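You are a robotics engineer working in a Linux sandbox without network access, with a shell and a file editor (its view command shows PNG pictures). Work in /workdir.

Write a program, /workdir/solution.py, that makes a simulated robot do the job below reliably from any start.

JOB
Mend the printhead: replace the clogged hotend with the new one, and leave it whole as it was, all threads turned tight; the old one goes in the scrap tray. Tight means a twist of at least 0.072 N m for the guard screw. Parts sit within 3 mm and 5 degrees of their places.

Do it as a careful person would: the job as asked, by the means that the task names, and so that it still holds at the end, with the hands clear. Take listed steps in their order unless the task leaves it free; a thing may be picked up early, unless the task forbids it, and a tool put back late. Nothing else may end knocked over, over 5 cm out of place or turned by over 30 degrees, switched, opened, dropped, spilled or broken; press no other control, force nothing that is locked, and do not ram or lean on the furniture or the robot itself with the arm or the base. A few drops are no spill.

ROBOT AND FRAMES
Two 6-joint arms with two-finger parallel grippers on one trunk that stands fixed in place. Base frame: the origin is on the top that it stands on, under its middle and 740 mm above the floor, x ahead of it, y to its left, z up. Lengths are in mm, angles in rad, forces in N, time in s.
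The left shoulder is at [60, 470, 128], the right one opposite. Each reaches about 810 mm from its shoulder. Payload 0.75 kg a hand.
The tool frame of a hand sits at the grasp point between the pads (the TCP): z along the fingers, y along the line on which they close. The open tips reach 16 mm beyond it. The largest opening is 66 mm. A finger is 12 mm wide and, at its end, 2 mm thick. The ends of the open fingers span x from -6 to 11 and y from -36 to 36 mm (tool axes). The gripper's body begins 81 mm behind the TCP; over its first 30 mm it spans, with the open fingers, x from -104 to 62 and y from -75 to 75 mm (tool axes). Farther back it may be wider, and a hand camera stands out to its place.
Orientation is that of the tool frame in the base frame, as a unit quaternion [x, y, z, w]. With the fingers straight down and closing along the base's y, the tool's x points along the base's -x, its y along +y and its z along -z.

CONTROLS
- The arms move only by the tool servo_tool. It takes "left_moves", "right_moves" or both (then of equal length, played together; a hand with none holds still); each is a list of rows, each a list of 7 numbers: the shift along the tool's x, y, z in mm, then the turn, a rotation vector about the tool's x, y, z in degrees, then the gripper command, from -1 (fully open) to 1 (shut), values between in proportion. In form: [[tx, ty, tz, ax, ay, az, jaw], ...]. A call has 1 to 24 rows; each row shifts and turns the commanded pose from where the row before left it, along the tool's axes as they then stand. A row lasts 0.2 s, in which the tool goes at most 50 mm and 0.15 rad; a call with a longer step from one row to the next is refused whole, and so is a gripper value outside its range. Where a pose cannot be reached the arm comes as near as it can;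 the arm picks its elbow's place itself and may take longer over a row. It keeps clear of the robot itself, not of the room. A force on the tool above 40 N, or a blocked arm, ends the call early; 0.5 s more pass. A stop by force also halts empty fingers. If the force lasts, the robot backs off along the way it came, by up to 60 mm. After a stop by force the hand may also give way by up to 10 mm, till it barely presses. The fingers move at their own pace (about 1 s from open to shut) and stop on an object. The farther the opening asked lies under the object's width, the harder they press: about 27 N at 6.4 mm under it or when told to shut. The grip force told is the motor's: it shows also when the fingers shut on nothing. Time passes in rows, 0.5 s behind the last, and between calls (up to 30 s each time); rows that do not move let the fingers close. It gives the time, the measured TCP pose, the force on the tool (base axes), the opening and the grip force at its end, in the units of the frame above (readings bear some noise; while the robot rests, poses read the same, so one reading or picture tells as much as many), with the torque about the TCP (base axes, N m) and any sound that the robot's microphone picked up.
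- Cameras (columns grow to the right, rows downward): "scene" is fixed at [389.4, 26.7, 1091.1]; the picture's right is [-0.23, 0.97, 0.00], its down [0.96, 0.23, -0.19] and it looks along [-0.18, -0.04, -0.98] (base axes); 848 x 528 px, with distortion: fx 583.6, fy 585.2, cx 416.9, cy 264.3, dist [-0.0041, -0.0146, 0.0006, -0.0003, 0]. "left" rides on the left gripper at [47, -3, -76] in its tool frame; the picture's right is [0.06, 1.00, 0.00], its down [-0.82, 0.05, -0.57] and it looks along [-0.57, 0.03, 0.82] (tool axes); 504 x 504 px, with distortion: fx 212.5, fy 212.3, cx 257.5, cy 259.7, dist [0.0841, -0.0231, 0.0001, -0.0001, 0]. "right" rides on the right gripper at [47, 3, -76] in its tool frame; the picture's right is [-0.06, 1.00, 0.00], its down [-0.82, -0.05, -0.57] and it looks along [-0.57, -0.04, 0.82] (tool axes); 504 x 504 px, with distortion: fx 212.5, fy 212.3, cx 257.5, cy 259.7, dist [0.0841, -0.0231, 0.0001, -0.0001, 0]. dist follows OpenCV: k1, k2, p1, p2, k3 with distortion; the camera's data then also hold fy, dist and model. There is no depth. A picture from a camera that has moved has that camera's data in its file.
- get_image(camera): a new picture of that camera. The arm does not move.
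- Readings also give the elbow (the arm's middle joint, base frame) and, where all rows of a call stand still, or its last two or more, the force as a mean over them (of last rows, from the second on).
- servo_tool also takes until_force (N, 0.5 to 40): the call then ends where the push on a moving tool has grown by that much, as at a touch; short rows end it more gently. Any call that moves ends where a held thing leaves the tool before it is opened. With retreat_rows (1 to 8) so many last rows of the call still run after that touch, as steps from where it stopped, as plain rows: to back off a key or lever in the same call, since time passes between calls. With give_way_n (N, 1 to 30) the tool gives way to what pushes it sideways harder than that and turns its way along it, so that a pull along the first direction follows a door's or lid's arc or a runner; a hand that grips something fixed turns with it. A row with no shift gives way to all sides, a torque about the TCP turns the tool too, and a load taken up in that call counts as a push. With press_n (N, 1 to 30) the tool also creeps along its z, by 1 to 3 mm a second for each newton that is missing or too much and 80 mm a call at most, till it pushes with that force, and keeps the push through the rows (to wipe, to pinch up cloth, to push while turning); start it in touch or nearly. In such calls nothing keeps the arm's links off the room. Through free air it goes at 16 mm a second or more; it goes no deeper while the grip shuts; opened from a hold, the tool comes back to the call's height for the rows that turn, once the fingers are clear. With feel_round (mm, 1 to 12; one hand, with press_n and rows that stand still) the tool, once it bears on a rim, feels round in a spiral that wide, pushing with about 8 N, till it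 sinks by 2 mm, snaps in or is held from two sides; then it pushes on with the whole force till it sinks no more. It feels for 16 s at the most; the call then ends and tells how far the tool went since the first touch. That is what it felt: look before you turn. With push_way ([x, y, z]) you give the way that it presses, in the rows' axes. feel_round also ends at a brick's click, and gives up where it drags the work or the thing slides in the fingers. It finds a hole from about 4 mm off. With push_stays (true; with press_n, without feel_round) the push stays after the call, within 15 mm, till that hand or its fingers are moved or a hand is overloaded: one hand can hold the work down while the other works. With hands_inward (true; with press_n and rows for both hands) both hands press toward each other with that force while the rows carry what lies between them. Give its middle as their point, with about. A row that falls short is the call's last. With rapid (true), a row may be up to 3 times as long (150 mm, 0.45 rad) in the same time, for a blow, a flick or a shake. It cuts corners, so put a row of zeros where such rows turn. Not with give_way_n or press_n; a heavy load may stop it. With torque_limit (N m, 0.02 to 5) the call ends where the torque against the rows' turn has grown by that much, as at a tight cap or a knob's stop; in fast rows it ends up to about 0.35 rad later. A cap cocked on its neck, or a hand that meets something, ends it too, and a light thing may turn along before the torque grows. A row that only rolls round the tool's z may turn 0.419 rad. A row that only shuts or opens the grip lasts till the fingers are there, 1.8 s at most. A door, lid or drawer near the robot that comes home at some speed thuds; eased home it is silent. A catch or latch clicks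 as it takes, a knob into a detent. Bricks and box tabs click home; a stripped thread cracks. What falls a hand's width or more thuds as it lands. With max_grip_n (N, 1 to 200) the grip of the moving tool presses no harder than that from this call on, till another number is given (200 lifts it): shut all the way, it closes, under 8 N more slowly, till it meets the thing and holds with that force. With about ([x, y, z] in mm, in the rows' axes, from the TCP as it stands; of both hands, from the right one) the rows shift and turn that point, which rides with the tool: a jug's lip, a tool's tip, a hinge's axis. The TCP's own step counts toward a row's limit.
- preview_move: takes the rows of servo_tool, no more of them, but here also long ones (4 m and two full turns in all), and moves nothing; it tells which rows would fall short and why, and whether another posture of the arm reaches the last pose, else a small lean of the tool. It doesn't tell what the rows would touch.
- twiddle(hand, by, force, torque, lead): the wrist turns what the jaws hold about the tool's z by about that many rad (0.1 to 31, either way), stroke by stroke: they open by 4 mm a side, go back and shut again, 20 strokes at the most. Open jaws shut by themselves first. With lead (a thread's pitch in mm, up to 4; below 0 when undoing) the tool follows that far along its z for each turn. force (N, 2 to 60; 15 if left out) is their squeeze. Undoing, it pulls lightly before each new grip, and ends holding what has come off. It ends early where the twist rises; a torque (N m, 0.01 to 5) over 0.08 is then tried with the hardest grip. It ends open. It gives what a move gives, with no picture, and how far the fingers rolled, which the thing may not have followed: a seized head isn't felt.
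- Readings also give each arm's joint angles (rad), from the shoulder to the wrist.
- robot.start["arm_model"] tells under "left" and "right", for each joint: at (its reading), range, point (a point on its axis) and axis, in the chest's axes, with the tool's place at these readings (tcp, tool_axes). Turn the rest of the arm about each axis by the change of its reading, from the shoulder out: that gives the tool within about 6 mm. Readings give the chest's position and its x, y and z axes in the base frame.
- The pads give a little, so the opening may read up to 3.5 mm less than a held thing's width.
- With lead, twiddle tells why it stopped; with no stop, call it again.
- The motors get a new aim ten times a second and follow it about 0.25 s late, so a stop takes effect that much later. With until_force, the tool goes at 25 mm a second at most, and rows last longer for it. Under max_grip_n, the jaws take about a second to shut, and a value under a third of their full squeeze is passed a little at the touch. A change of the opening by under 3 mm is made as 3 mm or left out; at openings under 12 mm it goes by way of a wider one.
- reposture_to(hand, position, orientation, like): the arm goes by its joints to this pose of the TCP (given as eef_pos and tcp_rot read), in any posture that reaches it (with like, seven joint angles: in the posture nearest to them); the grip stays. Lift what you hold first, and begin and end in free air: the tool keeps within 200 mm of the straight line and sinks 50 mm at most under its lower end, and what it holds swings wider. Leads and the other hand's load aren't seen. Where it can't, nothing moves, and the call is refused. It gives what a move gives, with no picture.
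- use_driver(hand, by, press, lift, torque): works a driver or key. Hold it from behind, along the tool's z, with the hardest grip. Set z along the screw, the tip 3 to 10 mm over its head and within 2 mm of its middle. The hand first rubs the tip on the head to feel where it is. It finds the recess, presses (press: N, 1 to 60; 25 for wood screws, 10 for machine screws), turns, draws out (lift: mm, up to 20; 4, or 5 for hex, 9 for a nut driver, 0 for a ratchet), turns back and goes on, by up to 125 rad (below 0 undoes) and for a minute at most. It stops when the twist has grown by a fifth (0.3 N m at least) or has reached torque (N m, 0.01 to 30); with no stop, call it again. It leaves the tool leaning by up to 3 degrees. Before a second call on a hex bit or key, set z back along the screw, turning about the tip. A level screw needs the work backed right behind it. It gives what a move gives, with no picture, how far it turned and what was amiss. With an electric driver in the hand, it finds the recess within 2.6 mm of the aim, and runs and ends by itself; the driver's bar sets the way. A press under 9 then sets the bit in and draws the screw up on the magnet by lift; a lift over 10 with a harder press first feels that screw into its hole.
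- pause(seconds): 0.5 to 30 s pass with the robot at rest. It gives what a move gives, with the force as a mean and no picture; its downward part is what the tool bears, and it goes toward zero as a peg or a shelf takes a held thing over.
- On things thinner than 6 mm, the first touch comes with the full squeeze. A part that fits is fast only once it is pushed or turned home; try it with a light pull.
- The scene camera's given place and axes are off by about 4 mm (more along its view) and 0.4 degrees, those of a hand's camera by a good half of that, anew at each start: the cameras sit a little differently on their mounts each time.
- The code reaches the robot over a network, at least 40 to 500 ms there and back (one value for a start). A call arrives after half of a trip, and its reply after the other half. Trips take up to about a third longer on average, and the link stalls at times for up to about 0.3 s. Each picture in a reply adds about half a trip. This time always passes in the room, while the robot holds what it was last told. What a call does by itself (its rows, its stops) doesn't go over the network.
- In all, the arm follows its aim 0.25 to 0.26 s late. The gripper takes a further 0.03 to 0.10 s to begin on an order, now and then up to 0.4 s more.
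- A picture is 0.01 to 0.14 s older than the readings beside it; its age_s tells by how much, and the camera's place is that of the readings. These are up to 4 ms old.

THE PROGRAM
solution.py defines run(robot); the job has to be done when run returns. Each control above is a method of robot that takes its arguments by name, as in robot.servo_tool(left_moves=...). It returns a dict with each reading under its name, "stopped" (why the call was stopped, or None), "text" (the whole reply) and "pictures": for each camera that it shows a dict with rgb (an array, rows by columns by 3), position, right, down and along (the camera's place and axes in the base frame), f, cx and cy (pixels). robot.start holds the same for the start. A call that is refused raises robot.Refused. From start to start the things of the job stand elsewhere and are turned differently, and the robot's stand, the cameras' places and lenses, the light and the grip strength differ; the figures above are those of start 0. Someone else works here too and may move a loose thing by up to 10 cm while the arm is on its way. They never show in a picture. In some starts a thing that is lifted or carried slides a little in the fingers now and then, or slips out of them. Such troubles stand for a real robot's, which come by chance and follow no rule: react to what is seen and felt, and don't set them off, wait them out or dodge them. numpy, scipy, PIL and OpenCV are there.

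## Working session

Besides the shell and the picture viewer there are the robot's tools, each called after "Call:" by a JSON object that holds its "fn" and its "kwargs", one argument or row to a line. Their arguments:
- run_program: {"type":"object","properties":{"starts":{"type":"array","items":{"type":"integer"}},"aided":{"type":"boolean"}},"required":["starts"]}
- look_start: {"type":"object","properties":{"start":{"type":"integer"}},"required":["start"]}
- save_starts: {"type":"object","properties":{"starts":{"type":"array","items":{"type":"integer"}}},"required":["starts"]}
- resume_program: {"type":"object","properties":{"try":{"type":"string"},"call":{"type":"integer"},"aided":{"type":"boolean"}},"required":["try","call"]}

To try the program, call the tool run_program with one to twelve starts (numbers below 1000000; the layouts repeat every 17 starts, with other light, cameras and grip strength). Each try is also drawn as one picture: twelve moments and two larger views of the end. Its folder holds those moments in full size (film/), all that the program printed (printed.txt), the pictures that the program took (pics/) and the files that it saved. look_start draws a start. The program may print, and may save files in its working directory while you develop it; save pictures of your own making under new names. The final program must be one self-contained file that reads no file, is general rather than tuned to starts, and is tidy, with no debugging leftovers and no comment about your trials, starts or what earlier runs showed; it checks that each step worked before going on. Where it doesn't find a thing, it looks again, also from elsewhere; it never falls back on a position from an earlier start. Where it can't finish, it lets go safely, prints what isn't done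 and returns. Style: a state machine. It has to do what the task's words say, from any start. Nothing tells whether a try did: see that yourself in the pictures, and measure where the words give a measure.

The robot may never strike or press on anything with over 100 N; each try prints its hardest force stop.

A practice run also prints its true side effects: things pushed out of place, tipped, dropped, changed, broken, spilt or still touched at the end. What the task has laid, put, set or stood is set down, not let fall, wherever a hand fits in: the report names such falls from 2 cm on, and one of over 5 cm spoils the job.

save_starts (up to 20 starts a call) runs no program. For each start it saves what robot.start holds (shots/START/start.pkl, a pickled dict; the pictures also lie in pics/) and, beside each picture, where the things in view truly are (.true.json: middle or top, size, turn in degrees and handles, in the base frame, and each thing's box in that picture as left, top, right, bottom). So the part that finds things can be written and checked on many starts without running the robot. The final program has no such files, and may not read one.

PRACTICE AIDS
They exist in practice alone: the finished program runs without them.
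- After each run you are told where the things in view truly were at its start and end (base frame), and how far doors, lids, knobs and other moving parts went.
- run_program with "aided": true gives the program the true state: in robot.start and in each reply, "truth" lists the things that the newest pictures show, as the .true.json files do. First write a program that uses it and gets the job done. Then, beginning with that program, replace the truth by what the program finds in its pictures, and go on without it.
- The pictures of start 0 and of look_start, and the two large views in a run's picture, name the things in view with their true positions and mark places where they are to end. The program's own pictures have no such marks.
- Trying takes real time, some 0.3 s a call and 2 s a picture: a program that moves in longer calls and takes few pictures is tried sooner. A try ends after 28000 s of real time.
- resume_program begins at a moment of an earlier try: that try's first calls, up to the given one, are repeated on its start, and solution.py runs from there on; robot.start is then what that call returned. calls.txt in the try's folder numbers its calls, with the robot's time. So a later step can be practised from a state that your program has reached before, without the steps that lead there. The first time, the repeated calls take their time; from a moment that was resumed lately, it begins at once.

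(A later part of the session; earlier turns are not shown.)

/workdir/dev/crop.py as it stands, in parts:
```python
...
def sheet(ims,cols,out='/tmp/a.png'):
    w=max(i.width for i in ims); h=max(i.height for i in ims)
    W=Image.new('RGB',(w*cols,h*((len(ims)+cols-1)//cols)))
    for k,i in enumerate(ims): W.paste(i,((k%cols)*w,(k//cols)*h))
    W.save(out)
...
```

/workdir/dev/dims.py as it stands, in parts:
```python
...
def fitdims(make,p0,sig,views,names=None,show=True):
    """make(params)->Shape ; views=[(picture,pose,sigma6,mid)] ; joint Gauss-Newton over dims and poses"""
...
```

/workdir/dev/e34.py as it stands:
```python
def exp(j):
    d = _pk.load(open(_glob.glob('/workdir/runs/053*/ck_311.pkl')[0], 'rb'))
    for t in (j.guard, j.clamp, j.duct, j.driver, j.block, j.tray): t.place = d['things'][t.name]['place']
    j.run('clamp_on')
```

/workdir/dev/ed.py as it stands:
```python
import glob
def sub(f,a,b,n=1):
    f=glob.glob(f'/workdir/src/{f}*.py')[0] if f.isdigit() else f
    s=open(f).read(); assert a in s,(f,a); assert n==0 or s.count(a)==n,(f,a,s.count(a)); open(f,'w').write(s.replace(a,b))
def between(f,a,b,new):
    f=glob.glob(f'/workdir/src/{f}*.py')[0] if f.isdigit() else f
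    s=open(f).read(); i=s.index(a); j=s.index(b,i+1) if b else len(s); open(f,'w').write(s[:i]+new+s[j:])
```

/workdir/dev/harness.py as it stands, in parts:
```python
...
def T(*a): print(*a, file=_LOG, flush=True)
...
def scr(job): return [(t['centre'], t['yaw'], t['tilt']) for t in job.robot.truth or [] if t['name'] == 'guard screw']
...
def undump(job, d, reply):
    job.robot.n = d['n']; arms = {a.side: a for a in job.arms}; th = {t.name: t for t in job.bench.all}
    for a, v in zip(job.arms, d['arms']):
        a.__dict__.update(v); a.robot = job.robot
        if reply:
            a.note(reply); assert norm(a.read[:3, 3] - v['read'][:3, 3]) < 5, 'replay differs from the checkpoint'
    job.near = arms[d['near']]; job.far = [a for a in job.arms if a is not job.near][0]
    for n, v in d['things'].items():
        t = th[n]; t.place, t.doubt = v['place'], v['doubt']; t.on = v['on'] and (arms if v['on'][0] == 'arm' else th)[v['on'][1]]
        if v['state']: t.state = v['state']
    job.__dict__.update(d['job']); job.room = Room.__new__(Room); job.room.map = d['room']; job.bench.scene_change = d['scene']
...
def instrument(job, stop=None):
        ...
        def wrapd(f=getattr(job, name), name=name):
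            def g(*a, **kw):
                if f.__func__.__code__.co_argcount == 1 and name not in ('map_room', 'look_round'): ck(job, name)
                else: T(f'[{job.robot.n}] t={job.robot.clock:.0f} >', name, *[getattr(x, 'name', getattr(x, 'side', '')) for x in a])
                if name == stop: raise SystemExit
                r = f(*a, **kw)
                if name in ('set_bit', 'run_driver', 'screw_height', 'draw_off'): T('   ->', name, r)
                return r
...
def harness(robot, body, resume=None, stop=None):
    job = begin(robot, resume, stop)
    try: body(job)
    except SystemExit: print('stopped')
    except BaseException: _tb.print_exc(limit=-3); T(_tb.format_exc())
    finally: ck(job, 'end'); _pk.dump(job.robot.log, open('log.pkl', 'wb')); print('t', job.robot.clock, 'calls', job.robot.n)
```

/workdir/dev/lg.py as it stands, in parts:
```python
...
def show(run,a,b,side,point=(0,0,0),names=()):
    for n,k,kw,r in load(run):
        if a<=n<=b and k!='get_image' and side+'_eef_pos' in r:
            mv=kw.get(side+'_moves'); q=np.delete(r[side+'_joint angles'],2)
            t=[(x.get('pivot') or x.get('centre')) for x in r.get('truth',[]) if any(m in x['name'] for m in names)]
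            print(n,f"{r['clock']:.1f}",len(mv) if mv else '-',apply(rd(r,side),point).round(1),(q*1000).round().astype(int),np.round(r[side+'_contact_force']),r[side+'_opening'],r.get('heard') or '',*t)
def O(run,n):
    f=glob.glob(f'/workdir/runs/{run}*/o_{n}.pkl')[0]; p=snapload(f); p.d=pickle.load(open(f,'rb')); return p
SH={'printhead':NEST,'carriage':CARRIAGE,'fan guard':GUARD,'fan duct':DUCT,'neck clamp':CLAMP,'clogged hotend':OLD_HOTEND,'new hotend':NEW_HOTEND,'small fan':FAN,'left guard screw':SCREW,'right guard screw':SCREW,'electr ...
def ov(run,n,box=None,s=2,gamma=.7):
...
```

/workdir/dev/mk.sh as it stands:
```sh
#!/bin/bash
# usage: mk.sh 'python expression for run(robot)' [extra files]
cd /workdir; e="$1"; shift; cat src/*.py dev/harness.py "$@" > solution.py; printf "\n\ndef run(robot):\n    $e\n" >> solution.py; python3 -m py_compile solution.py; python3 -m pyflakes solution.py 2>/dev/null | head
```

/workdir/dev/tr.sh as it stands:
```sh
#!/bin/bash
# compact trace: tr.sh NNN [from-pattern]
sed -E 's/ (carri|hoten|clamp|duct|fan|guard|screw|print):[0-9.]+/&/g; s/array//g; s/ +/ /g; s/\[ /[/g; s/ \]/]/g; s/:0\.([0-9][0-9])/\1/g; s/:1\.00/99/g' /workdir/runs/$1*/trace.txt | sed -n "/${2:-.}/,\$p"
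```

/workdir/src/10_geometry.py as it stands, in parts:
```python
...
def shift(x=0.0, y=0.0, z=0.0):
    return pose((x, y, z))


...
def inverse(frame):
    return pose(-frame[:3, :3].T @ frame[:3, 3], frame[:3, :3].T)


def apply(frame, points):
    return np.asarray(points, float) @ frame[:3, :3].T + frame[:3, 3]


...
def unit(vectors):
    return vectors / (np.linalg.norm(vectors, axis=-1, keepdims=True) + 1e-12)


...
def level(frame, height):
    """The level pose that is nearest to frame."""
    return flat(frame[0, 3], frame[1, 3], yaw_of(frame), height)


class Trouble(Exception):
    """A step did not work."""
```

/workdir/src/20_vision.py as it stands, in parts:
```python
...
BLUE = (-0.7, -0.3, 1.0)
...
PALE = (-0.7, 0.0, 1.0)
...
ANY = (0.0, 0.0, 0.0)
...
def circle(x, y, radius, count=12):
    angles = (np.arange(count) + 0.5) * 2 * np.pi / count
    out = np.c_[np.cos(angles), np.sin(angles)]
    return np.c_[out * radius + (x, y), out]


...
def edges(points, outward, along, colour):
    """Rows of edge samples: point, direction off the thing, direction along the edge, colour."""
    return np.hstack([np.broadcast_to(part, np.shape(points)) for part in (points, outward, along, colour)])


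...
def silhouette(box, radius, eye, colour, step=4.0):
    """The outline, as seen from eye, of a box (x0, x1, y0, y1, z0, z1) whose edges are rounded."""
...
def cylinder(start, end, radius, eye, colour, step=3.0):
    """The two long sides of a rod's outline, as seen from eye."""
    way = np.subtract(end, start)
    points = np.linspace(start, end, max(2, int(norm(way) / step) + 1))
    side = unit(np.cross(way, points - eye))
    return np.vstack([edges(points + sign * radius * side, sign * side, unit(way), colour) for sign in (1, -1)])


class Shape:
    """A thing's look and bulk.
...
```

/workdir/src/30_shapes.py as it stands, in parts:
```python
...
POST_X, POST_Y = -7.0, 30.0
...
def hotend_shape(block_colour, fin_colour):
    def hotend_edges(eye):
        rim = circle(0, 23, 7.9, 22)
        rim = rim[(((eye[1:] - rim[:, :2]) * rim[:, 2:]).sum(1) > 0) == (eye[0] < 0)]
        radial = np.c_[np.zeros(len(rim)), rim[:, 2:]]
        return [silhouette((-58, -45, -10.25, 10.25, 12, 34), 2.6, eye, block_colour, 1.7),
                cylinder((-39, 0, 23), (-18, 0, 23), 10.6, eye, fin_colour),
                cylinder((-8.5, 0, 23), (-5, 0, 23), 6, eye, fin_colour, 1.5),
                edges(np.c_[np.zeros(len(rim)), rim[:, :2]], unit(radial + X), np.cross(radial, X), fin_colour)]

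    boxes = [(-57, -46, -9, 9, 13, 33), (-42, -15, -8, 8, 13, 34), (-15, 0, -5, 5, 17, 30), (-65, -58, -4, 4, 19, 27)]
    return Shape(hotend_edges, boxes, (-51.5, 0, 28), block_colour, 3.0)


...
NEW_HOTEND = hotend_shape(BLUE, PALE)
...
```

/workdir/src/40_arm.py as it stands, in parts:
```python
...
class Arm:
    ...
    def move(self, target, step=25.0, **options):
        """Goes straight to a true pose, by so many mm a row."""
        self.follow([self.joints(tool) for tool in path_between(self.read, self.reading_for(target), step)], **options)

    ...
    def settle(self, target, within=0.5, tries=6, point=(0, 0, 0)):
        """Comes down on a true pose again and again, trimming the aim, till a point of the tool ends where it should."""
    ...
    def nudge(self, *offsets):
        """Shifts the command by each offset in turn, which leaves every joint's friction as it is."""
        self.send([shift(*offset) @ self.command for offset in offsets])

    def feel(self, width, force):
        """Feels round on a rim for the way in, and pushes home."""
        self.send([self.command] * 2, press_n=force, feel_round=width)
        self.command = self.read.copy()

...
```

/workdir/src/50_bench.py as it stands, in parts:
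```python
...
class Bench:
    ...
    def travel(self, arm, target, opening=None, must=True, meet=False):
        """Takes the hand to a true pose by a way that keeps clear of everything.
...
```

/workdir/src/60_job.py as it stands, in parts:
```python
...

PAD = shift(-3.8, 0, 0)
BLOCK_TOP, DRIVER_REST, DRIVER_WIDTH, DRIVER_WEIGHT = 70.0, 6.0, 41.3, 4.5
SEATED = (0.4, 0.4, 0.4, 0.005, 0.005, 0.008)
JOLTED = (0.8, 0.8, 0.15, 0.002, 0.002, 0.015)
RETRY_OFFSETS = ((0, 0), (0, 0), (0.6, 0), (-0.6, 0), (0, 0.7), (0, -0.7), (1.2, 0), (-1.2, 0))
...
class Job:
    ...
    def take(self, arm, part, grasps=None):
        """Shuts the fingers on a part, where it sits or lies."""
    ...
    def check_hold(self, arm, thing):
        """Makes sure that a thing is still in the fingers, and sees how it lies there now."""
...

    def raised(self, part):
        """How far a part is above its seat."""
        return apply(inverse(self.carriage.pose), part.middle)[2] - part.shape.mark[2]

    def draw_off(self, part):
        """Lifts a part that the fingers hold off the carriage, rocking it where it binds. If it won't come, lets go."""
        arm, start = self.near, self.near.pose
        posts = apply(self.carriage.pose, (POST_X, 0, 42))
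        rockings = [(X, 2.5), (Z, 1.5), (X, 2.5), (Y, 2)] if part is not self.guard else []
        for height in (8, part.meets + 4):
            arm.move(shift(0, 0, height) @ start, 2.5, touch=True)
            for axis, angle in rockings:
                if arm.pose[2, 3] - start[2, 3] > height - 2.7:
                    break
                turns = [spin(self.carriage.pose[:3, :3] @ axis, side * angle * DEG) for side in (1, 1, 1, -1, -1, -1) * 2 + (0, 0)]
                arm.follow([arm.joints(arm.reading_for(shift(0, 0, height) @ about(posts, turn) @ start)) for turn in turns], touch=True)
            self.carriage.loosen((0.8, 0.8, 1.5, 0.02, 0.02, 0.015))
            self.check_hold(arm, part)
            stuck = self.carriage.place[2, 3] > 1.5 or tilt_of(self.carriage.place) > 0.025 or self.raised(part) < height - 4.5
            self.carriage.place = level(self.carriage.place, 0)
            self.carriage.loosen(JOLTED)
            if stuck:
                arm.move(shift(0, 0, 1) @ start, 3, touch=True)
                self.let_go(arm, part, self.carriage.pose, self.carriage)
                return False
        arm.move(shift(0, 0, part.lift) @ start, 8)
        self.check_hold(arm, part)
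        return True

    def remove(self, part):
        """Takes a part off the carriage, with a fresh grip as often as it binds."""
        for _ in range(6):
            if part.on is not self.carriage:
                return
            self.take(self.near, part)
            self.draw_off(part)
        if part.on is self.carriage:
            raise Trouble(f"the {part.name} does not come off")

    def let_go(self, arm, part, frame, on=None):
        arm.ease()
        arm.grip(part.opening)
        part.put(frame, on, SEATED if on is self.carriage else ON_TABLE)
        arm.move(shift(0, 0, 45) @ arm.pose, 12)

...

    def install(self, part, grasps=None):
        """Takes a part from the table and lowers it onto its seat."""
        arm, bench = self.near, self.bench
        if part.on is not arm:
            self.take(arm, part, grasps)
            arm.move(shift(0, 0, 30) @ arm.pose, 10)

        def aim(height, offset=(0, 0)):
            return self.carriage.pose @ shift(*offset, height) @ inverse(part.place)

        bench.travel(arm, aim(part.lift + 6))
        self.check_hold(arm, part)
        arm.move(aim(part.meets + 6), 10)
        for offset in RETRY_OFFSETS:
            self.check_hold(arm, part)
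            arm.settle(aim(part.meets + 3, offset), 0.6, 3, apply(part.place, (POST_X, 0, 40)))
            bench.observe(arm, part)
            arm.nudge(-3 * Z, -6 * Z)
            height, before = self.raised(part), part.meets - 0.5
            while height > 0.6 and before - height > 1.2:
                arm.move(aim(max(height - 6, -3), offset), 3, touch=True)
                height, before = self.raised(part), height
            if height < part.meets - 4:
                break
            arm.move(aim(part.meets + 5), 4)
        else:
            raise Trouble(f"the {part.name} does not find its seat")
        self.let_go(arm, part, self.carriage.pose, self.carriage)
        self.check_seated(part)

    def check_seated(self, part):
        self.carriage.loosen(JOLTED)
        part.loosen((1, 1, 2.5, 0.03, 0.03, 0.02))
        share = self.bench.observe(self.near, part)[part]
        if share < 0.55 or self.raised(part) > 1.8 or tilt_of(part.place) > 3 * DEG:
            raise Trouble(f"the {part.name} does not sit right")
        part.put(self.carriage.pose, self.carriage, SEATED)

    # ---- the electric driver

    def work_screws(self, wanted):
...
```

```bash
cd /workdir
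cat > dev/f_hot.py <<'E'
exec(open('/workdir/dev/dims.py').read())
import lg
def make(p,bc=BLUE,fc=PALE):
    def e(eye):
        rim = circle(0, 23, 8, 22); rim = rim[(((eye[1:] - rim[:, :2]) * rim[:, 2:]).sum(1) > 0) == (eye[0] < 0)]
        radial = np.c_[np.zeros(len(rim)), rim[:, 2:]]
        return [silhouette((p[0], p[1], -p[2], p[2], 23-p[3], 23+p[4]), p[5], eye, bc, 1.7), cylinder((-39, 0, 23), (-18, 0, 23), p[6], eye, fc),
                cylinder((-8.5, 0, 23), (-5, 0, 23), p[7], eye, fc, 1.5), edges(np.c_[np.full(len(rim),p[8]), rim[:, :2]], unit(radial + X), np.cross(radial, X), fc)]
    return Shape(e,NEW_HOTEND.boxes.reshape(-1,6),(-51.5,0,28))
V=[]
for run,n in (('053',367),('054',383),('054',390),('054',409),('054',377),('055',378)):
    p=lg.O(run,n); V.append((p,p.d['placed']['carriage'],[.4,.3,.1,.02,.004,.006],(-32,0,23)))
for n in (313,315):
    p=lg.O('053',n); V.append((p,level(p.d['placed']['new hotend'],-12),[3,3,.4,.01,.01,.05],(-32,0,23)))
for n in (294,296):
    p=lg.O('053',n); V.append((p,level(p.d['placed']['new hotend'],-12),[3,3,2,.01,.01,.05],(-32,0,23)))
for n in (322,324,328,356,360):
    p=lg.O('053',n); V.append((p,p.d['placed']['new hotend'],[2,2,2,.02,.02,.03],(-32,0,23)))
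p,poses=fitdims(make,[-58,-45,10.25,11,11,2.6,10.6,6,0],[1,1,1,1,1,1,.5,.5,.5],V,'u0 u1 hw lo hi r fin groove rim')
sheet(show(make(p),V,poses,size=300),5)
E
cd dev && python3 f_hot.py
```

```text
u0=-57.62(0.16) u1=-44.38(0.16) hw=10.21(0.04) lo=11.38(0.30) hi=11.00(0.21) r=2.77(0.13) fin=11.07(0.05) groove=5.96(0.07) rim=-0.62(0.17) inl 702 842
    [ 0.09 -0.32 -0.02 -0.62  0.13  0.06]
    [-0.08 -0.25  0.01 -0.05  0.02  0.07]
    [-0.15 -0.24  0.01  0.27  0.02  0.14]
    [ 0.02 -0.16  0.    0.01  0.02  0.05]
    [ 0.01 -0.23  0.01 -0.18  0.01  0.04]
    [-0.01 -0.18  0.   -0.   -0.01  0.06]
    [-0.22  0.17  0.18 -0.61  0.17 -0.09]
    [-0.22 -0.1   0.17 -0.27  0.1  -0.92]
    [-0.59  0.09 -3.81 -0.11 -0.08  0.02]
    [ 1.58 -0.2  -0.72 -0.91  0.    0.54]
    [-0.58 -0.01  0.85  0.14 -0.78  0.01]
    [-0.6  -0.05  0.75 -0.06 -0.94 -0.11]
    [-0.58 -0.06  0.76  0.11 -0.91 -0.14]
    [-0.55 -0.04  0.76  0.31 -1.03 -0.12]
    [-0.54 -0.01  0.75  0.48 -1.03 -0.01]
```

View /tmp/a.png

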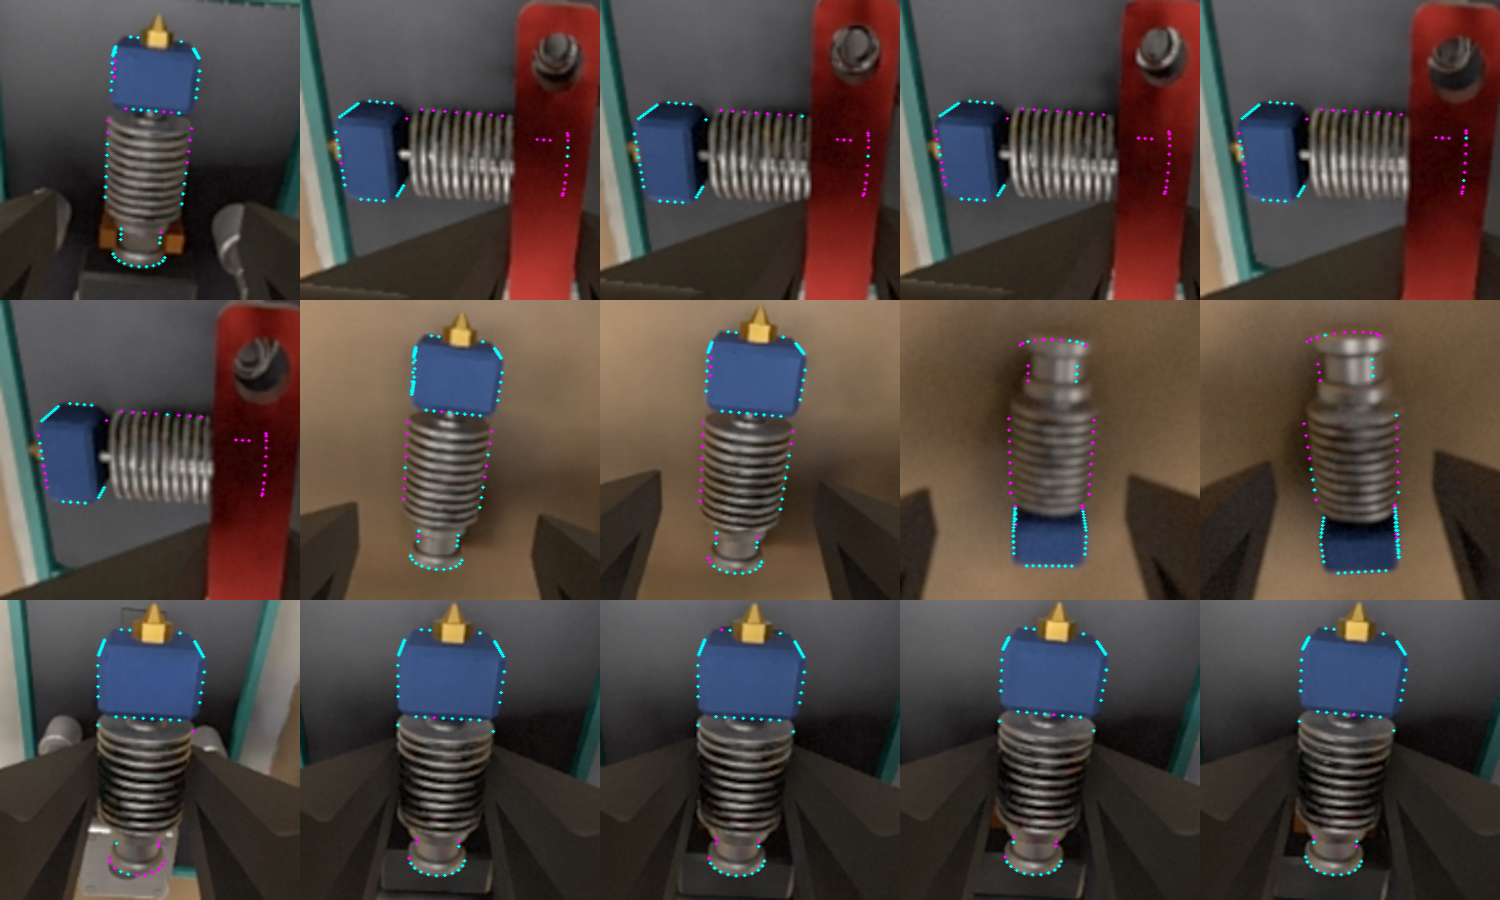

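```bash
cd /workdir && python3 - <<'E'
import sys; sys.path.insert(0,'dev')
from ed import *
between('30','        return [silhouette((-58, -45','    boxes = [(-57','''        return [silhouette((-57.6, -44.4, -10.2, 10.2, 11.7, 34), 2.8, eye, block_colour, 1.7),
                cylinder((-39, 0, 23), (-18, 0, 23), 11, eye, fin_colour, 4),
                cylinder((-8.5, 0, 23), (-5, 0, 23), 6, eye, ANY, 1.5),
                edges(np.c_[np.full(len(rim), -0.6), rim[:, :2]], unit(radial + X), np.cross(radial, X), ANY)]

''')
sub('30','circle(0, 23, 7.9, 22)','circle(0, 23, 8, 22)')
between('60','    def raised(self','    def draw_off','''    def raised(self, part):
        """How far a part is above its seat, in line with the posts."""
        return apply(inverse(self.carriage.pose) @ part.pose, NECK)[2] - NECK[2]

''')
sub('60','PAD = shift(-3.8, 0, 0)\n','PAD = shift(-3.8, 0, 0)\nNECK = (POST_X, 0, 35)\n')
between('60','    def install(self','    def check_seated','''    def install(self, part, grasps=None):
        """Takes a part from the table, or off again if it sits askew, and lowers it onto its seat."""
        arm, bench = self.near, self.bench
        self.remove(part, grasps)
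        if part.on is not arm:
            self.take(arm, part, grasps)
            arm.move(shift(0, 0, 30) @ arm.pose, 10)

        def aim(height, offset=(0, 0)):
            return self.carriage.pose @ shift(*offset, height) @ inverse(part.place)

        bench.travel(arm, aim(part.lift + 6))
        self.check_hold(arm, part)
        arm.move(aim(part.meets + 6), 10)
        for offset in RETRY_OFFSETS:
            self.check_hold(arm, part)
            arm.settle(aim(part.meets + 2, offset), 0.5, 4, apply(part.place, NECK))
            if self.lower(part) < part.meets - 3:
                break
            arm.move(aim(part.meets + 6), 4)
        else:
            raise Trouble(f"the {part.name} does not find its seat")
        self.let_go(arm, part, self.carriage.pose, self.carriage)
        self.check_seated(part)

    def lower(self, part):
        """Lowers a part from just above its guides for as long as it sinks. Gives how high it is left."""
        arm, height = self.near, part.meets
        arm.nudge(-2.5 * Z, -5.5 * Z)
        for _ in range(3):
            if part in (self.clamp, self.duct):
                arm.feel(3, 5)
            self.check_hold(arm, part)
            height, before = self.raised(part), height
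            if height < 1 or before - height < 1.5:
                break
            if part not in (self.clamp, self.duct):
                arm.nudge(*np.linspace(0, -(height + 1) * Z, 3)[1:])
        return height

''')
sub('60','    def remove(self, part):','    def remove(self, part, grasps=None):')
sub('60','''            self.take(self.near, part)
            self.draw_off(part)''','''            self.take(self.near, part, grasps)
            self.draw_off(part)''')
sub('dev/harness.py',"('set_bit', 'run_driver', 'screw_height', 'draw_off'): T('   ->', name, r)","('set_bit', 'run_driver', 'screw_height', 'draw_off', 'lower'): T('   ->', name, r, *([scr(job)] if a and a[0] is job.guard else []))")
sub('dev/harness.py',"        a.__dict__.update(v); a.robot","        a.__dict__.update(v); a.trim = np.zeros(3); a.robot")
E
dev/mk.sh "harness(robot, exp, resume=('053',367), stop='recover')" dev/e34.py
```

```text
(no output)
```

Call:
{"fn": "resume_program", "kwargs": {
  "try": "053_start2",
  "call": 367,
  "aided": true
}}

```text
start 2: the program ran to its end; ended at 748 s after 227 calls; force stops 0; side effects: ph drivers power is still touched; picture: runs/057_start2/film.png
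truly, at the start (base frame, mm): new hotend middle [41.0, -123.0, 11.0], turned -133.0 degrees; neck clamp middle [181.0, 70.0, 35.0], turned -90.0 degrees; fan duct middle [162.0, 70.0, 29.0], turned -90.0 degrees; small fan middle [159.0, 70.0, 49.0], turned -90.0 degrees; fan guard middle [162.0, 70.0, 53.0], turned -90.0 degrees; guard screw middle [181.0, 40.0, 54.0], turned -90.0 degrees; clogged hotend middle [156.0, 70.0, 23.0], turned -90.0 degrees; scrap tray top [68.0, -275.0, 4.0], turned -90.0 degrees; electric cross screwdriver middle [247.0, -191.0, 159.0], turned -111.0 degrees; cross screwdriver middle [276.0, -113.0, 101.0], turned -111.0 degrees; way bar (green end pushed in: it drives in; red: o middle [252.0, -193.0, 108.0], slid to -5.0 (shut -5.0, open 5.0); leaflet middle [482.0, 96.0, 133.0], turned -84.0 degrees; tool block middle [261.0, -151.0, 35.0], turned -111.0 degrees; printhead carriage middle [188.0, 70.0, 30.0], turned -90.0 degrees; scrap tray middle [68.0, -275.0, 13.0], turned -90.0 degrees
truly, at the end (base frame, mm): new hotend middle [156.0, 66.0, 26.0], turned -94.0 degrees; neck clamp middle [181.0, 66.0, 38.0], turned -91.0 degrees; fan duct middle [162.0, 64.0, 33.0], turned -91.0 degrees; small fan middle [160.0, 66.0, 52.0], turned -91.0 degrees; fan guard middle [163.0, 66.0, 57.0], turned -91.0 degrees; guard screw middle [181.0, 97.0, 59.0], turned -20.0 degrees; guard screw middle [181.0, 37.0, 60.0], turned -141.0 degrees; clogged hotend middle [72.0, -280.0, 15.0], turned -178.0 degrees; scrap tray top [68.0, -275.0, 4.0], turned -90.0 degrees; electric cross screwdriver middle [182.0, 41.0, 232.0], turned -104.0 degrees; way bar (green end pushed in: it drives in; red: o middle [177.0, 42.0, 181.0], slid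 to 5.0 (shut -5.0, open 5.0); electric cross screwdriver shaft middle [182.0, 40.0, 128.0], turned to 7967.4 degrees (shut 0.0, open 360.0); printhead carriage middle [188.0, 65.0, 34.0], turned -91.0 degrees; cross screwdriver middle [277.0, -114.0, 101.0], turned -111.0 degrees; leaflet middle [482.0, 96.0, 133.0], turned -84.0 degrees; screw block middle [48.0, 240.0, 7.0], turned -90.0 degrees
truly, parts that move: way bar (green end pushed in: it drives in; red: o slides from -5 (shut) to 5 (open) mm: -5 at the start, -5 to 5 on the way, 5 at the end; electric cross screwdriver shaft turns from 0 (shut) to 360 (open) degrees: 10284.2 at the start, 7967.4 to 10386.9 on the way, 7967.4 at the end
tighten: the right guard screw does not turn tight
stopped
t 747.6 calls 594
```

```bash
cd /workdir && dev/tr.sh 057 | cut -c1-250
```

```text
=== clamp_on call 367 t=0
[367] t=0 > install neck clamp
[367] t=0 > remove neck clamp 
[367] t=0 > take left neck clamp 
[369] obs l [0.9 -0.6 0.2 -0. -0. 0.1] print84 carri76 hoten93 clamp99 est[46.3 150. 5.2] true[48. 149. 5.] y-44.4/-45.0 t0.1/0 ('H', ([-140. , 79.3, 11.]))
[371] obs l [-0. -0.1 0.1 -0.1 -0. 0.] print74 carri66 hoten88 clamp99 est[46.3 149.9 5.2] true[48. 149. 5.] y-44.3/-45.0 t0.2/0 ('H', ([-140.1, 79.2, 11.]))
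[377] obs l [1.2 -0.4 0.3 0.1 -0. 0.] print83 carri99 hoten68 clamp96 est[181.1 72.9 76.2] true[182. 71. 77.] y-89.6/-90.0 t0.9/0 ('H', ([-5.9, 1. , 81.8]))
[379] obs l [-0.1 0.2 0.2 -0. -0.1 -0.] print90 carri99 hoten70 clamp92 est[178.3 71.4 62.2] true[179. 69. 62.] y-89.2/-89.0 t0.5/1 ('H', ([-8.8, -0.6, 67.9]))
[382] t=466 > lower neck clamp
[384] !! None stopped in row 2 (left hand): it sank and bears again, or is held from two sides; the commanded pose is now the measured one
[385] obs l [-0.5 0.3 -0.1 0.3 0.3 -0.1] print74 carri87 hoten64 clamp88 est[179.6 72.5 35.] true[180. 71. 35.] y-89.3/-90.0 t0.6/0 ('H', ([-7.3, 0.1, 40.5]))
 -> lower 0.549567157254728
[385] t=476 > let_go left neck clamp carriage
[388] t=479 > check_seated neck clamp
[389] obs l [0.5 0.1 0.3 0. -0.1 0.] print83 carri75 hoten84 clamp93 est[179.3 73.5 35.6] true[180. 71. 35.] y-89.3/-90.0 t0.1/0 ('H', ([-7.4, 0.8, 41.2]))
=== duct_on call 389 t=479
[389] t=479 > install fan duct
[389] t=479 > remove fan duct 
[389] t=479 > take left fan duct 
[391] obs l [0.8 0.1 0.8 0.1 0.3 0.1] print94 carri84 hoten61 clamp83 duct99 fan99 est[210.1 191.9 19.4] true[212. 189. 19.] y-89.4/-90.0 t0.5/0 ('H', ([24.7, 119. , 34.5]))
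[393] obs l [0.2 -0.6 0.3 -0. -0.1 0.] print89 carri80 hoten46 clamp61 duct98 fan99 est[209.9 192.1 19.1] true[212. 189. 19.] y-89.4/-90.0 t0.4/0 ('H', ([24.6, 119.1, 34.2]))
[399] obs l [0.8 0.1 0. 0.1 -0. -0.] print87 carri99 hoten00 clamp00 duct92 fan99 est[161. 74.4 89.2] true[162. 72. 89.] y-90.2/-91.0 t0.5/1 ('H', ([-25.5, 1.7, 104.3]))
[401] obs l [0.1 -0.2 -0.1 0. -0.1 0.] print82 carri99 hoten00 clamp38 duct94 fan99 est[160.2 71.5 48.7] true[161. 69. 48.] y-89.0/-89.0 t0.2/0 ('H', ([-26.4, -1.1, 63.8]))
[403] t=496 > lower fan duct
[405] !! None stopped in row 2 (left hand): it sank and bears again, or is held from two sides; the commanded pose is now the measured one
[406] obs l [-0.3 -0.5 0.1 -0.1 -0. 0.] print84 carri91 hoten56 clamp33 duct78 fan99 est[160.7 71.7 30.3] true[162. 70. 30.] y-89.9/-90.0 t2.2/2 ('H', ([-26.2, -0.4, 45.5]))
[408] obs l [0.1 0.2 -0.1 0. -0.3 -0.1] print80 carri88 hoten56 clamp06 duct83 fan99 est[160.5 71.5 29.1] true[162. 69. 29.] y-89.6/-90.0 t0.3/0 ('H', ([-26. , -1. , 44.2]))
 -> lower 0.26686279874862606
[408] t=524 > let_go left fan duct carriage
[411] t=528 > check_seated fan duct
[412] obs l [0.5 -0. 0.1 -0. 0.1 0.1] print84 carri89 hoten67 clamp06 duct80 fan99 est[161.2 71.2 29.] true[162. 69. 29.] y-89.6/-90.0 t1.0/0 ('H', ([-25.6, -0.7, 44.2]))
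=== guard_on call 412 t=528
[412] t=528 > install fan guard
[412] t=528 > remove fan guard 
[412] t=528 > take left fan guard 
[414] obs l [0.6 -0.6 0.9 0. 0.1 0.] print71 carri73 hoten88 clamp30 duct84 fan99 guard91 est[120.2 210.7 3.3] true[123. 209. 3.] y-89.2/-90.0 t0.2/0 ('H', ([-65.3, 139.1, 6.9]))
[416] obs l [0.5 -0.1 -0.1 0. 0. 0.] print67 carri67 hoten89 clamp42 duct71 fan88 guard88 est[120.1 211. 3.2] true[123. 209. 3.] y-89.2/-90.0 t0.2/0 ('H', ([-65.4, 139.4, 7.]))
[423] obs l [0.9 0. 0.1 0. -0.1 -0.] print86 carri99 hoten00 clamp12 duct50 fan00 guard96 est[161.1 73.3 77.9] true[162. 71. 78.] y-89.9/-90.0 t0.3/0 ('H', ([-25.5, 1.4, 81.6]))
[425] obs l [-0. -0.1 -0.4 -0. -0.1 0.1] print79 carri99 hoten00 clamp00 duct75 fan00 guard96 est[160.9 71.2 65.8] true[162. 69. 66.] y-90.0/-90.0 t0.2/1 ('H', ([-25.7, -0.7, 69.4]))
[426] t=545 > lower fan guard
[428] obs l [0.2 -0.2 0.3 -0.1 -0.2 -0.] print76 carri99 hoten00 clamp25 duct99 fan00 guard88 est[161. 71.4 57.4] true[162. 69. 57.] y-89.3/-90.0 t0.5/0 ('H', ([-25.5, -0.3, 61.]))
[430] obs l [-0.1 -0.2 -0.2 -0. -0. 0.] print79 carri99 hoten00 clamp00 duct83 fan00 guard88 est[161. 71.1 57.] true[162. 68. 57.] y-89.2/-90.0 t0.3/0 ('H', ([-25.5, -0.6, 60.7]))
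 -> lower 3.600247052057661 [([181.0, 100.0, 58.0], -19.0, 0), ([181.0, 40.0, 58.0], -5.0, 0)]
[430] t=547 > let_go left fan guard carriage
[433] t=551 > check_seated fan guard
[434] obs l [0.7 0. 0.4 -0.1 0.1 -0.1] print83 carri68 hoten46 clamp12 duct83 fan75 guard90 est[160.9 71.2 53.9] true[162. 69. 54.] y-89.2/-90.0 t0.2/0 ('H', ([-25.4, -0.7, 57.6]))
=== tighten call 434 t=551
[434] t=551 > work_screws 
=== take_driver call 434 t=551
[436] obs r - drive94 est[245.3 -188.6 6.2] true[245. -190. 6.] y-108.8/None t1.4/[0.01, -0.03, 1.0]
[438] obs r - drive95 block78 est[245.2 -188.6 6.9] true[245. -190. 6.] y-108.4/None t1.3/[0.01, -0.03, 1.0] est[260.7 -149.9 35.7] true[261. -151. 35.] y-110.8/-111.0 t0.2/0
[448] obs r - drive79 est[243.7 -187.4 102.2] true[243. -189. 101.] y-108.4/None t1.9/[0.02, -0.04, 1.0]
[448] t=570 > set_bar 
[451] obs r - drive66 est[163.2 27.3 162.2] true[163. 26. 162.] y-88.8/None t14.8/[0.0, -0.27, 0.96]
[451] obs r - drive65 est[163.2 27.3 162.2] true[163. 26. 162.] y-88.8/None t14.8/[0.0, -0.27, 0.96]
[453] obs l - drive86 est[164. 29. 163.3] true[164. 28. 163.] y-89.1/None t15.3/[-0.01, -0.27, 0.96]
[456] obs l - drive91 est[163.7 30.2 163.8] true[164. 28. 163.] y-89.3/None t15.5/[-0.01, -0.27, 0.96]
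[459] !! click None
[462] obs l - drive88 est[166.4 30.9 164.9] true[166. 29. 164.] y-92.1/None t15.5/[-0.01, -0.27, 0.96]
[464] obs r - drive63 est[166.2 30. 164.4] true[166. 29. 164.] y-89.4/None t15.1/[-0.01, -0.27, 0.96]
[464] obs r - drive61 est[166.1 30.1 164.4] true[166. 29. 164.] y-89.2/None t15.2/[-0.01, -0.27, 0.96]
[464] t=597 > turn_screw right guard screw 
[466] obs r [-0.9 0.8 -0.3 -0.1 -0.4 0.1] print96 carri50 hoten88 clamp00 duct00 fan81 guard72 drive82 est[181. 41.7 88.9] true[182. 39. 88.] y-103.5/None t0.4/[0.0, -0.01, 1.0]
[469] obs l [0.4 0.1 -0.1 0.2 -0.2 -0.] print81 carri65 hoten89 clamp00 duct37 fan44 guard71 screw75 drive79 est[180.8 40.3 73.7] true[181. 38. 74.] y-103.2/None t0.4/[0.01, 0.0, 1.0] ('H', ([-6. , -31.7, 73.8])) ('H', ([-6.9, -30.7, 65.3])) [([181.0
[472] obs l [1. -1.2 0.3 0.2 0.4 0.1] print81 carri65 hoten00 clamp70 duct62 fan44 guard86 screw45 drive83 est[179.9 39.9 71.6] true[181. 37. 71.] y-103.4/None t0.6/[0.01, 0.01, 1.0] ('H', ([-6.8, -32. , 71.7])) ('H', ([-6.8, -30.7, 65.2])) [([181.0,
[472] t=612 > set_bit right guard screw 
[476] obs l [0. 0.1 0.1 -0. 0. -0.] print80 carri68 hoten00 clamp73 duct60 fan31 guard84 drive85 est[179.7 42.1 70.] true[180. 40. 70.] y-103.6/None t0.2/[0.0, 0.0, 1.0] ('H', ([-7. , -29.8, 70.1]))
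[480] obs l [-0. -0.2 -0. -0. -0. 0.] print82 carri73 hoten00 clamp80 duct65 fan31 guard87 drive89 est[179.5 41. 68.3] true[180. 39. 68.] y-103.7/None t0.1/[0.0, 0.0, 1.0] ('H', ([-7.2, -30.9, 68.3]))
 -> set_bit True
[481] t=623 > run_driver 
[488] !! click None
 -> run_driver True
[493] obs r [0.5 0.7 -0.5 0.3 -0.2 0.] print99 carri50 hoten79 clamp00 duct00 fan62 guard74 drive85 est[181. 42.4 76.8] true[183. 41. 76.] y-102.8/None t0.6/[0.0, -0.01, 1.0] ('H', ([-5.8, -29.7, 76.8]))
[493] t=634 > screw_height right guard screw
[494] obs l [-0.2 0.1 -1.1 0.1 0.2 -0.1] print82 carri63 hoten00 clamp70 duct61 fan38 guard81 screw45 ('H', ([-6.7, -30.7, 65.2])) [([181.0, 100.0, 58.0], -19.0, 0), ([181.0, 40.0, 54.0], -137.0, 0)]
 -> screw_height 4.161273008410433
[496] obs l [-0.3 -0.1 -0.1 -0. 0.1 0.] print80 carri61 hoten00 clamp60 duct65 fan25 guard82 screw60 drive81 est[181.5 43.2 77.6] true[183. 41. 76.] y-103.2/None t0.8/[0.0, -0.01, 1.0] ('H', ([-5.3, -29. , 77.6])) ('H', ([-6.7, -30.5, 60.5])) [([181.
[499] obs l [0.6 -0.2 -0.7 -0. -0.1 0.1] print83 carri61 hoten89 clamp00 duct32 fan62 guard69 screw70 drive78 est[182.5 44.4 80.3] true[184. 42. 80.] y-103.1/None t1.2/[0.0, -0.02, 1.0] ('H', ([-4.4, -27.8, 80.2])) ('H', ([-6.7, -30.4, 60.4])) [([181
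[499] t=644 > set_bit right guard screw 
[501] obs l [-0.3 -0.1 0.3 0. 0. 0.] print82 carri61 hoten89 clamp00 duct37 fan62 guard68 drive72 est[181.1 42.1 64.3] true[182. 40. 64.] y-103.1/None t0.3/[0.0, 0.0, 1.0] ('H', ([-5.8, -30.1, 64.2]))
[505] obs l [-0.1 -0.4 0.2 -0. 0. 0.] print81 carri65 hoten99 clamp00 duct47 fan62 guard70 drive71 est[180.5 41.6 65.1] true[182. 40. 65.] y-103.3/None t0.2/[0.0, 0.0, 1.0] ('H', ([-6.4, -30.7, 65.]))
 -> set_bit True
[506] t=652 > run_driver 
[508] !! click None
[514] !! click None
 -> run_driver True
[518] obs r [1.8 -0.5 0.6 -0.2 -0.3 -0.4] print85 carri25 hoten65 clamp00 duct00 fan56 guard59 drive86 est[182.6 42.8 71.2] true[183. 41. 71.] y-102.7/None t0.9/[-0.01, 0.0, 1.0] ('H', ([-4.4, -29.5, 71.]))
[518] t=662 > screw_height right guard screw
[519] obs l [0.9 0.2 2.8 0.1 0.1 -0.1] print64 carri41 hoten75 clamp00 duct16 fan62 guard49 screw60 ('H', ([-6.8, -30.6, 62.8])) [([181.0, 100.0, 59.0], -20.0, 5), ([181.0, 39.0, 60.0], -138.0, 5)]
 -> screw_height 1.8060113710391974
[521] obs l [0.6 -0.2 0.1 -0.1 -0.1 0.] print60 carri42 hoten55 clamp00 duct16 fan62 guard49 screw95 drive74 est[182.5 43.2 69.9] true[184. 42. 73.] y-102.5/None t0.8/[-0.01, -0.01, 1.0] ('H', ([-4.4, -29.1, 69.8])) ('H', ([-6.8, -30.6, 62.9])) [([18
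[524] obs l [0.5 -1. 2.2 -0.1 0.4 0.] print66 carri23 hoten00 clamp50 duct28 fan00 guard57 screw80 drive86 est[182.8 44.8 73.5] true[184. 43. 76.] y-102.7/None t1.1/[-0.01, -0.01, 1.0] ('H', ([-4.1, -27.5, 73.3])) ('H', ([-7.4, -30.5, 63.6])) [([181.
[524] t=672 > set_bit right guard screw 
[528] obs l [-0.3 -0.1 0.2 -0. 0.1 0.] print63 carri22 hoten00 clamp53 duct35 fan25 guard61 drive89 est[179.4 42.1 67.5] true[180. 40. 69.] y-103.1/None t0.4/[0.01, 0.0, 1.0] ('H', ([-7.5, -30.1, 67.4]))
[530] obs l [0.1 -0.2 -0.5 0. -0. -0.] print66 carri22 hoten00 clamp50 duct35 fan25 guard63 drive92 est[178.8 41.4 68.3] true[180. 40. 70.] y-103.3/None t0.3/[0.01, 0.0, 1.0] ('H', ([-8.1, -30.8, 68.2]))
 -> set_bit True
[531] t=680 > run_driver 
[533] !! click None
 -> run_driver True
[543] obs r [0.2 -0.2 -0.1 -0.2 -0. -0.] print87 carri28 hoten44 clamp12 duct00 fan56 guard52 drive84 est[179. 41.5 82.2] true[180. 40. 83.] y-103.0/None t0.6/[0.01, 0.0, 1.0] ('H', ([-7.9, -30.8, 82.]))
[543] t=690 > screw_height right guard screw
[544] obs l [0.6 0. -0.3 0. -0.3 0.] print72 carri15 hoten00 clamp30 duct22 fan12 guard59 screw80 ('H', ([-7.7, -30.6, 64.8])) [([181.0, 99.0, 59.0], -20.0, 5), ([181.0, 39.0, 60.0], -139.0, 5)]
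 -> screw_height 3.8028194316169674
[546] obs l [0.2 0.2 -0.5 0. -0.1 -0.] print79 carri23 hoten12 clamp50 duct33 fan00 guard60 screw90 drive86 est[179.4 43.7 82.6] true[180. 41. 83.] y-103.3/None t0.5/[0.01, 0.0, 1.0] ('H', ([-7.5, -28.5, 82.4])) ('H', ([-7.7, -30.6, 65.])) [([181.0, 
[549] obs l [1.6 -0.5 0.2 0.1 -0.1 -0.1] print65 carri24 hoten26 clamp00 duct21 fan00 guard44 screw85 drive78 est[179.2 43.5 84.1] true[181. 42. 85.] y-103.4/None t0.4/[0.01, -0.01, 1.0] ('H', ([-7.8, -30.8, 64.9])) [([181.0, 99.0, 59.0], -20.0, 5), 
[549] t=700 > set_bit right guard screw 
[551] obs l [0.2 -0.2 0.3 0. -0.2 0.1] print66 carri19 hoten16 clamp00 duct00 fan00 guard44 drive67 est[179.9 41.7 70.] true[181. 40. 71.] y-103.2/None t0.1/[0.0, -0.01, 1.0] ('H', ([-7.1, -30.5, 69.8]))
[554] obs l [0.2 0.2 0.2 -0. -0.1 -0.] print68 carri19 hoten21 clamp00 duct05 fan00 guard42 drive67 est[178.9 42.1 69.6] true[180. 40. 70.] y-103.1/None t0.5/[0.0, -0.01, 1.0] ('H', ([-8. , -30.1, 69.4]))
 -> set_bit True
[555] t=707 > run_driver 
[558] !! click None
 -> run_driver True
[567] obs r [0.3 -0.3 -0.2 -0.1 -0.1 -0.2] print84 carri32 hoten53 clamp12 duct00 fan62 guard61 drive91 est[181.9 39.3 83.3] true[183. 38. 84.] y-103.1/None t0.2/[0.0, 0.01, 1.0]
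[567] t=718 > screw_height right guard screw
[568] obs l [-0.3 -0.4 1.4 -0.2 0.1 0.1] print62 carri29 hoten55 clamp00 duct11 fan00 guard53 screw90 ('H', ([-7.8, -30.6, 63.7])) [([181.0, 100.0, 59.0], -20.0, 5), ([181.0, 40.0, 60.0], -139.0, 5)]
 -> screw_height 2.653693709884301
[570] obs l [0.4 -0.4 0.1 -0.2 -0.1 0.1] print62 carri33 hoten80 clamp00 duct16 fan25 guard50 screw90 drive78 est[181.4 39.6 81.8] true[183. 38. 84.] y-103.1/None t0.1/[0.0, 0.0, 1.0] ('H', ([-5.6, -32.6, 81.7])) ('H', ([-7.7, -30.5, 63.7])) [([181.0
[573] obs l [0.6 -0.9 1.7 0. 0.4 0.1] print62 carri22 hoten00 clamp43 duct42 fan00 guard57 screw65 drive84 est[180.9 40.9 83.9] true[182. 40. 86.] y-103.1/None t0.1/[0.0, 0.0, 1.0] ('H', ([-7.9, -30.5, 64.])) [([181.0, 100.0, 59.0], -20.0, 5), ([181.
[573] t=728 > set_bit right guard screw 
[576] obs l [-0.3 -0.1 -0.4 -0. 0.1 -0.] print72 carri07 hoten00 clamp50 duct37 fan00 guard57 drive88 est[178.6 42.4 69.8] true[180. 41. 71.] y-103.1/None t0.1/[0.0, 0.0, 1.0] ('H', ([-8.4, -29.8, 69.6]))
[580] obs l [-0.4 -0. 0.2 -0. 0.1 -0.] print66 carri17 hoten00 clamp47 duct39 fan00 guard61 drive79 est[178.9 41.3 68.5] true[180. 40. 70.] y-103.1/None t0.2/[0.0, 0.0, 1.0] ('H', ([-8. , -30.9, 68.3]))
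 -> set_bit True
[581] t=737 > run_driver 
[583] !! click None
 -> run_driver True
[593] obs r [-1.6 0.2 0.5 0.1 0.2 0.4] print90 carri12 hoten64 clamp00 duct00 fan62 guard42 drive83 est[181.2 41.7 78.9] true[182. 39. 79.] y-103.3/None t0.6/[0.0, 0.01, 1.0] ('H', ([-5.7, -30.6, 78.7]))
[593] t=748 > screw_height right guard screw
[594] obs l [0.3 -0.3 -0.4 -0. -0.1 0.1] print77 carri12 hoten12 clamp50 duct29 fan00 guard34 screw70 ('H', ([-7.7, -30.6, 66.4])) [([181.0, 97.0, 59.0], -20.0, 5), ([181.0, 37.0, 60.0], -141.0, 5)]
 -> screw_height 5.359026069433639
=== recover call 594 t=748
=== end call 594 t=748
```

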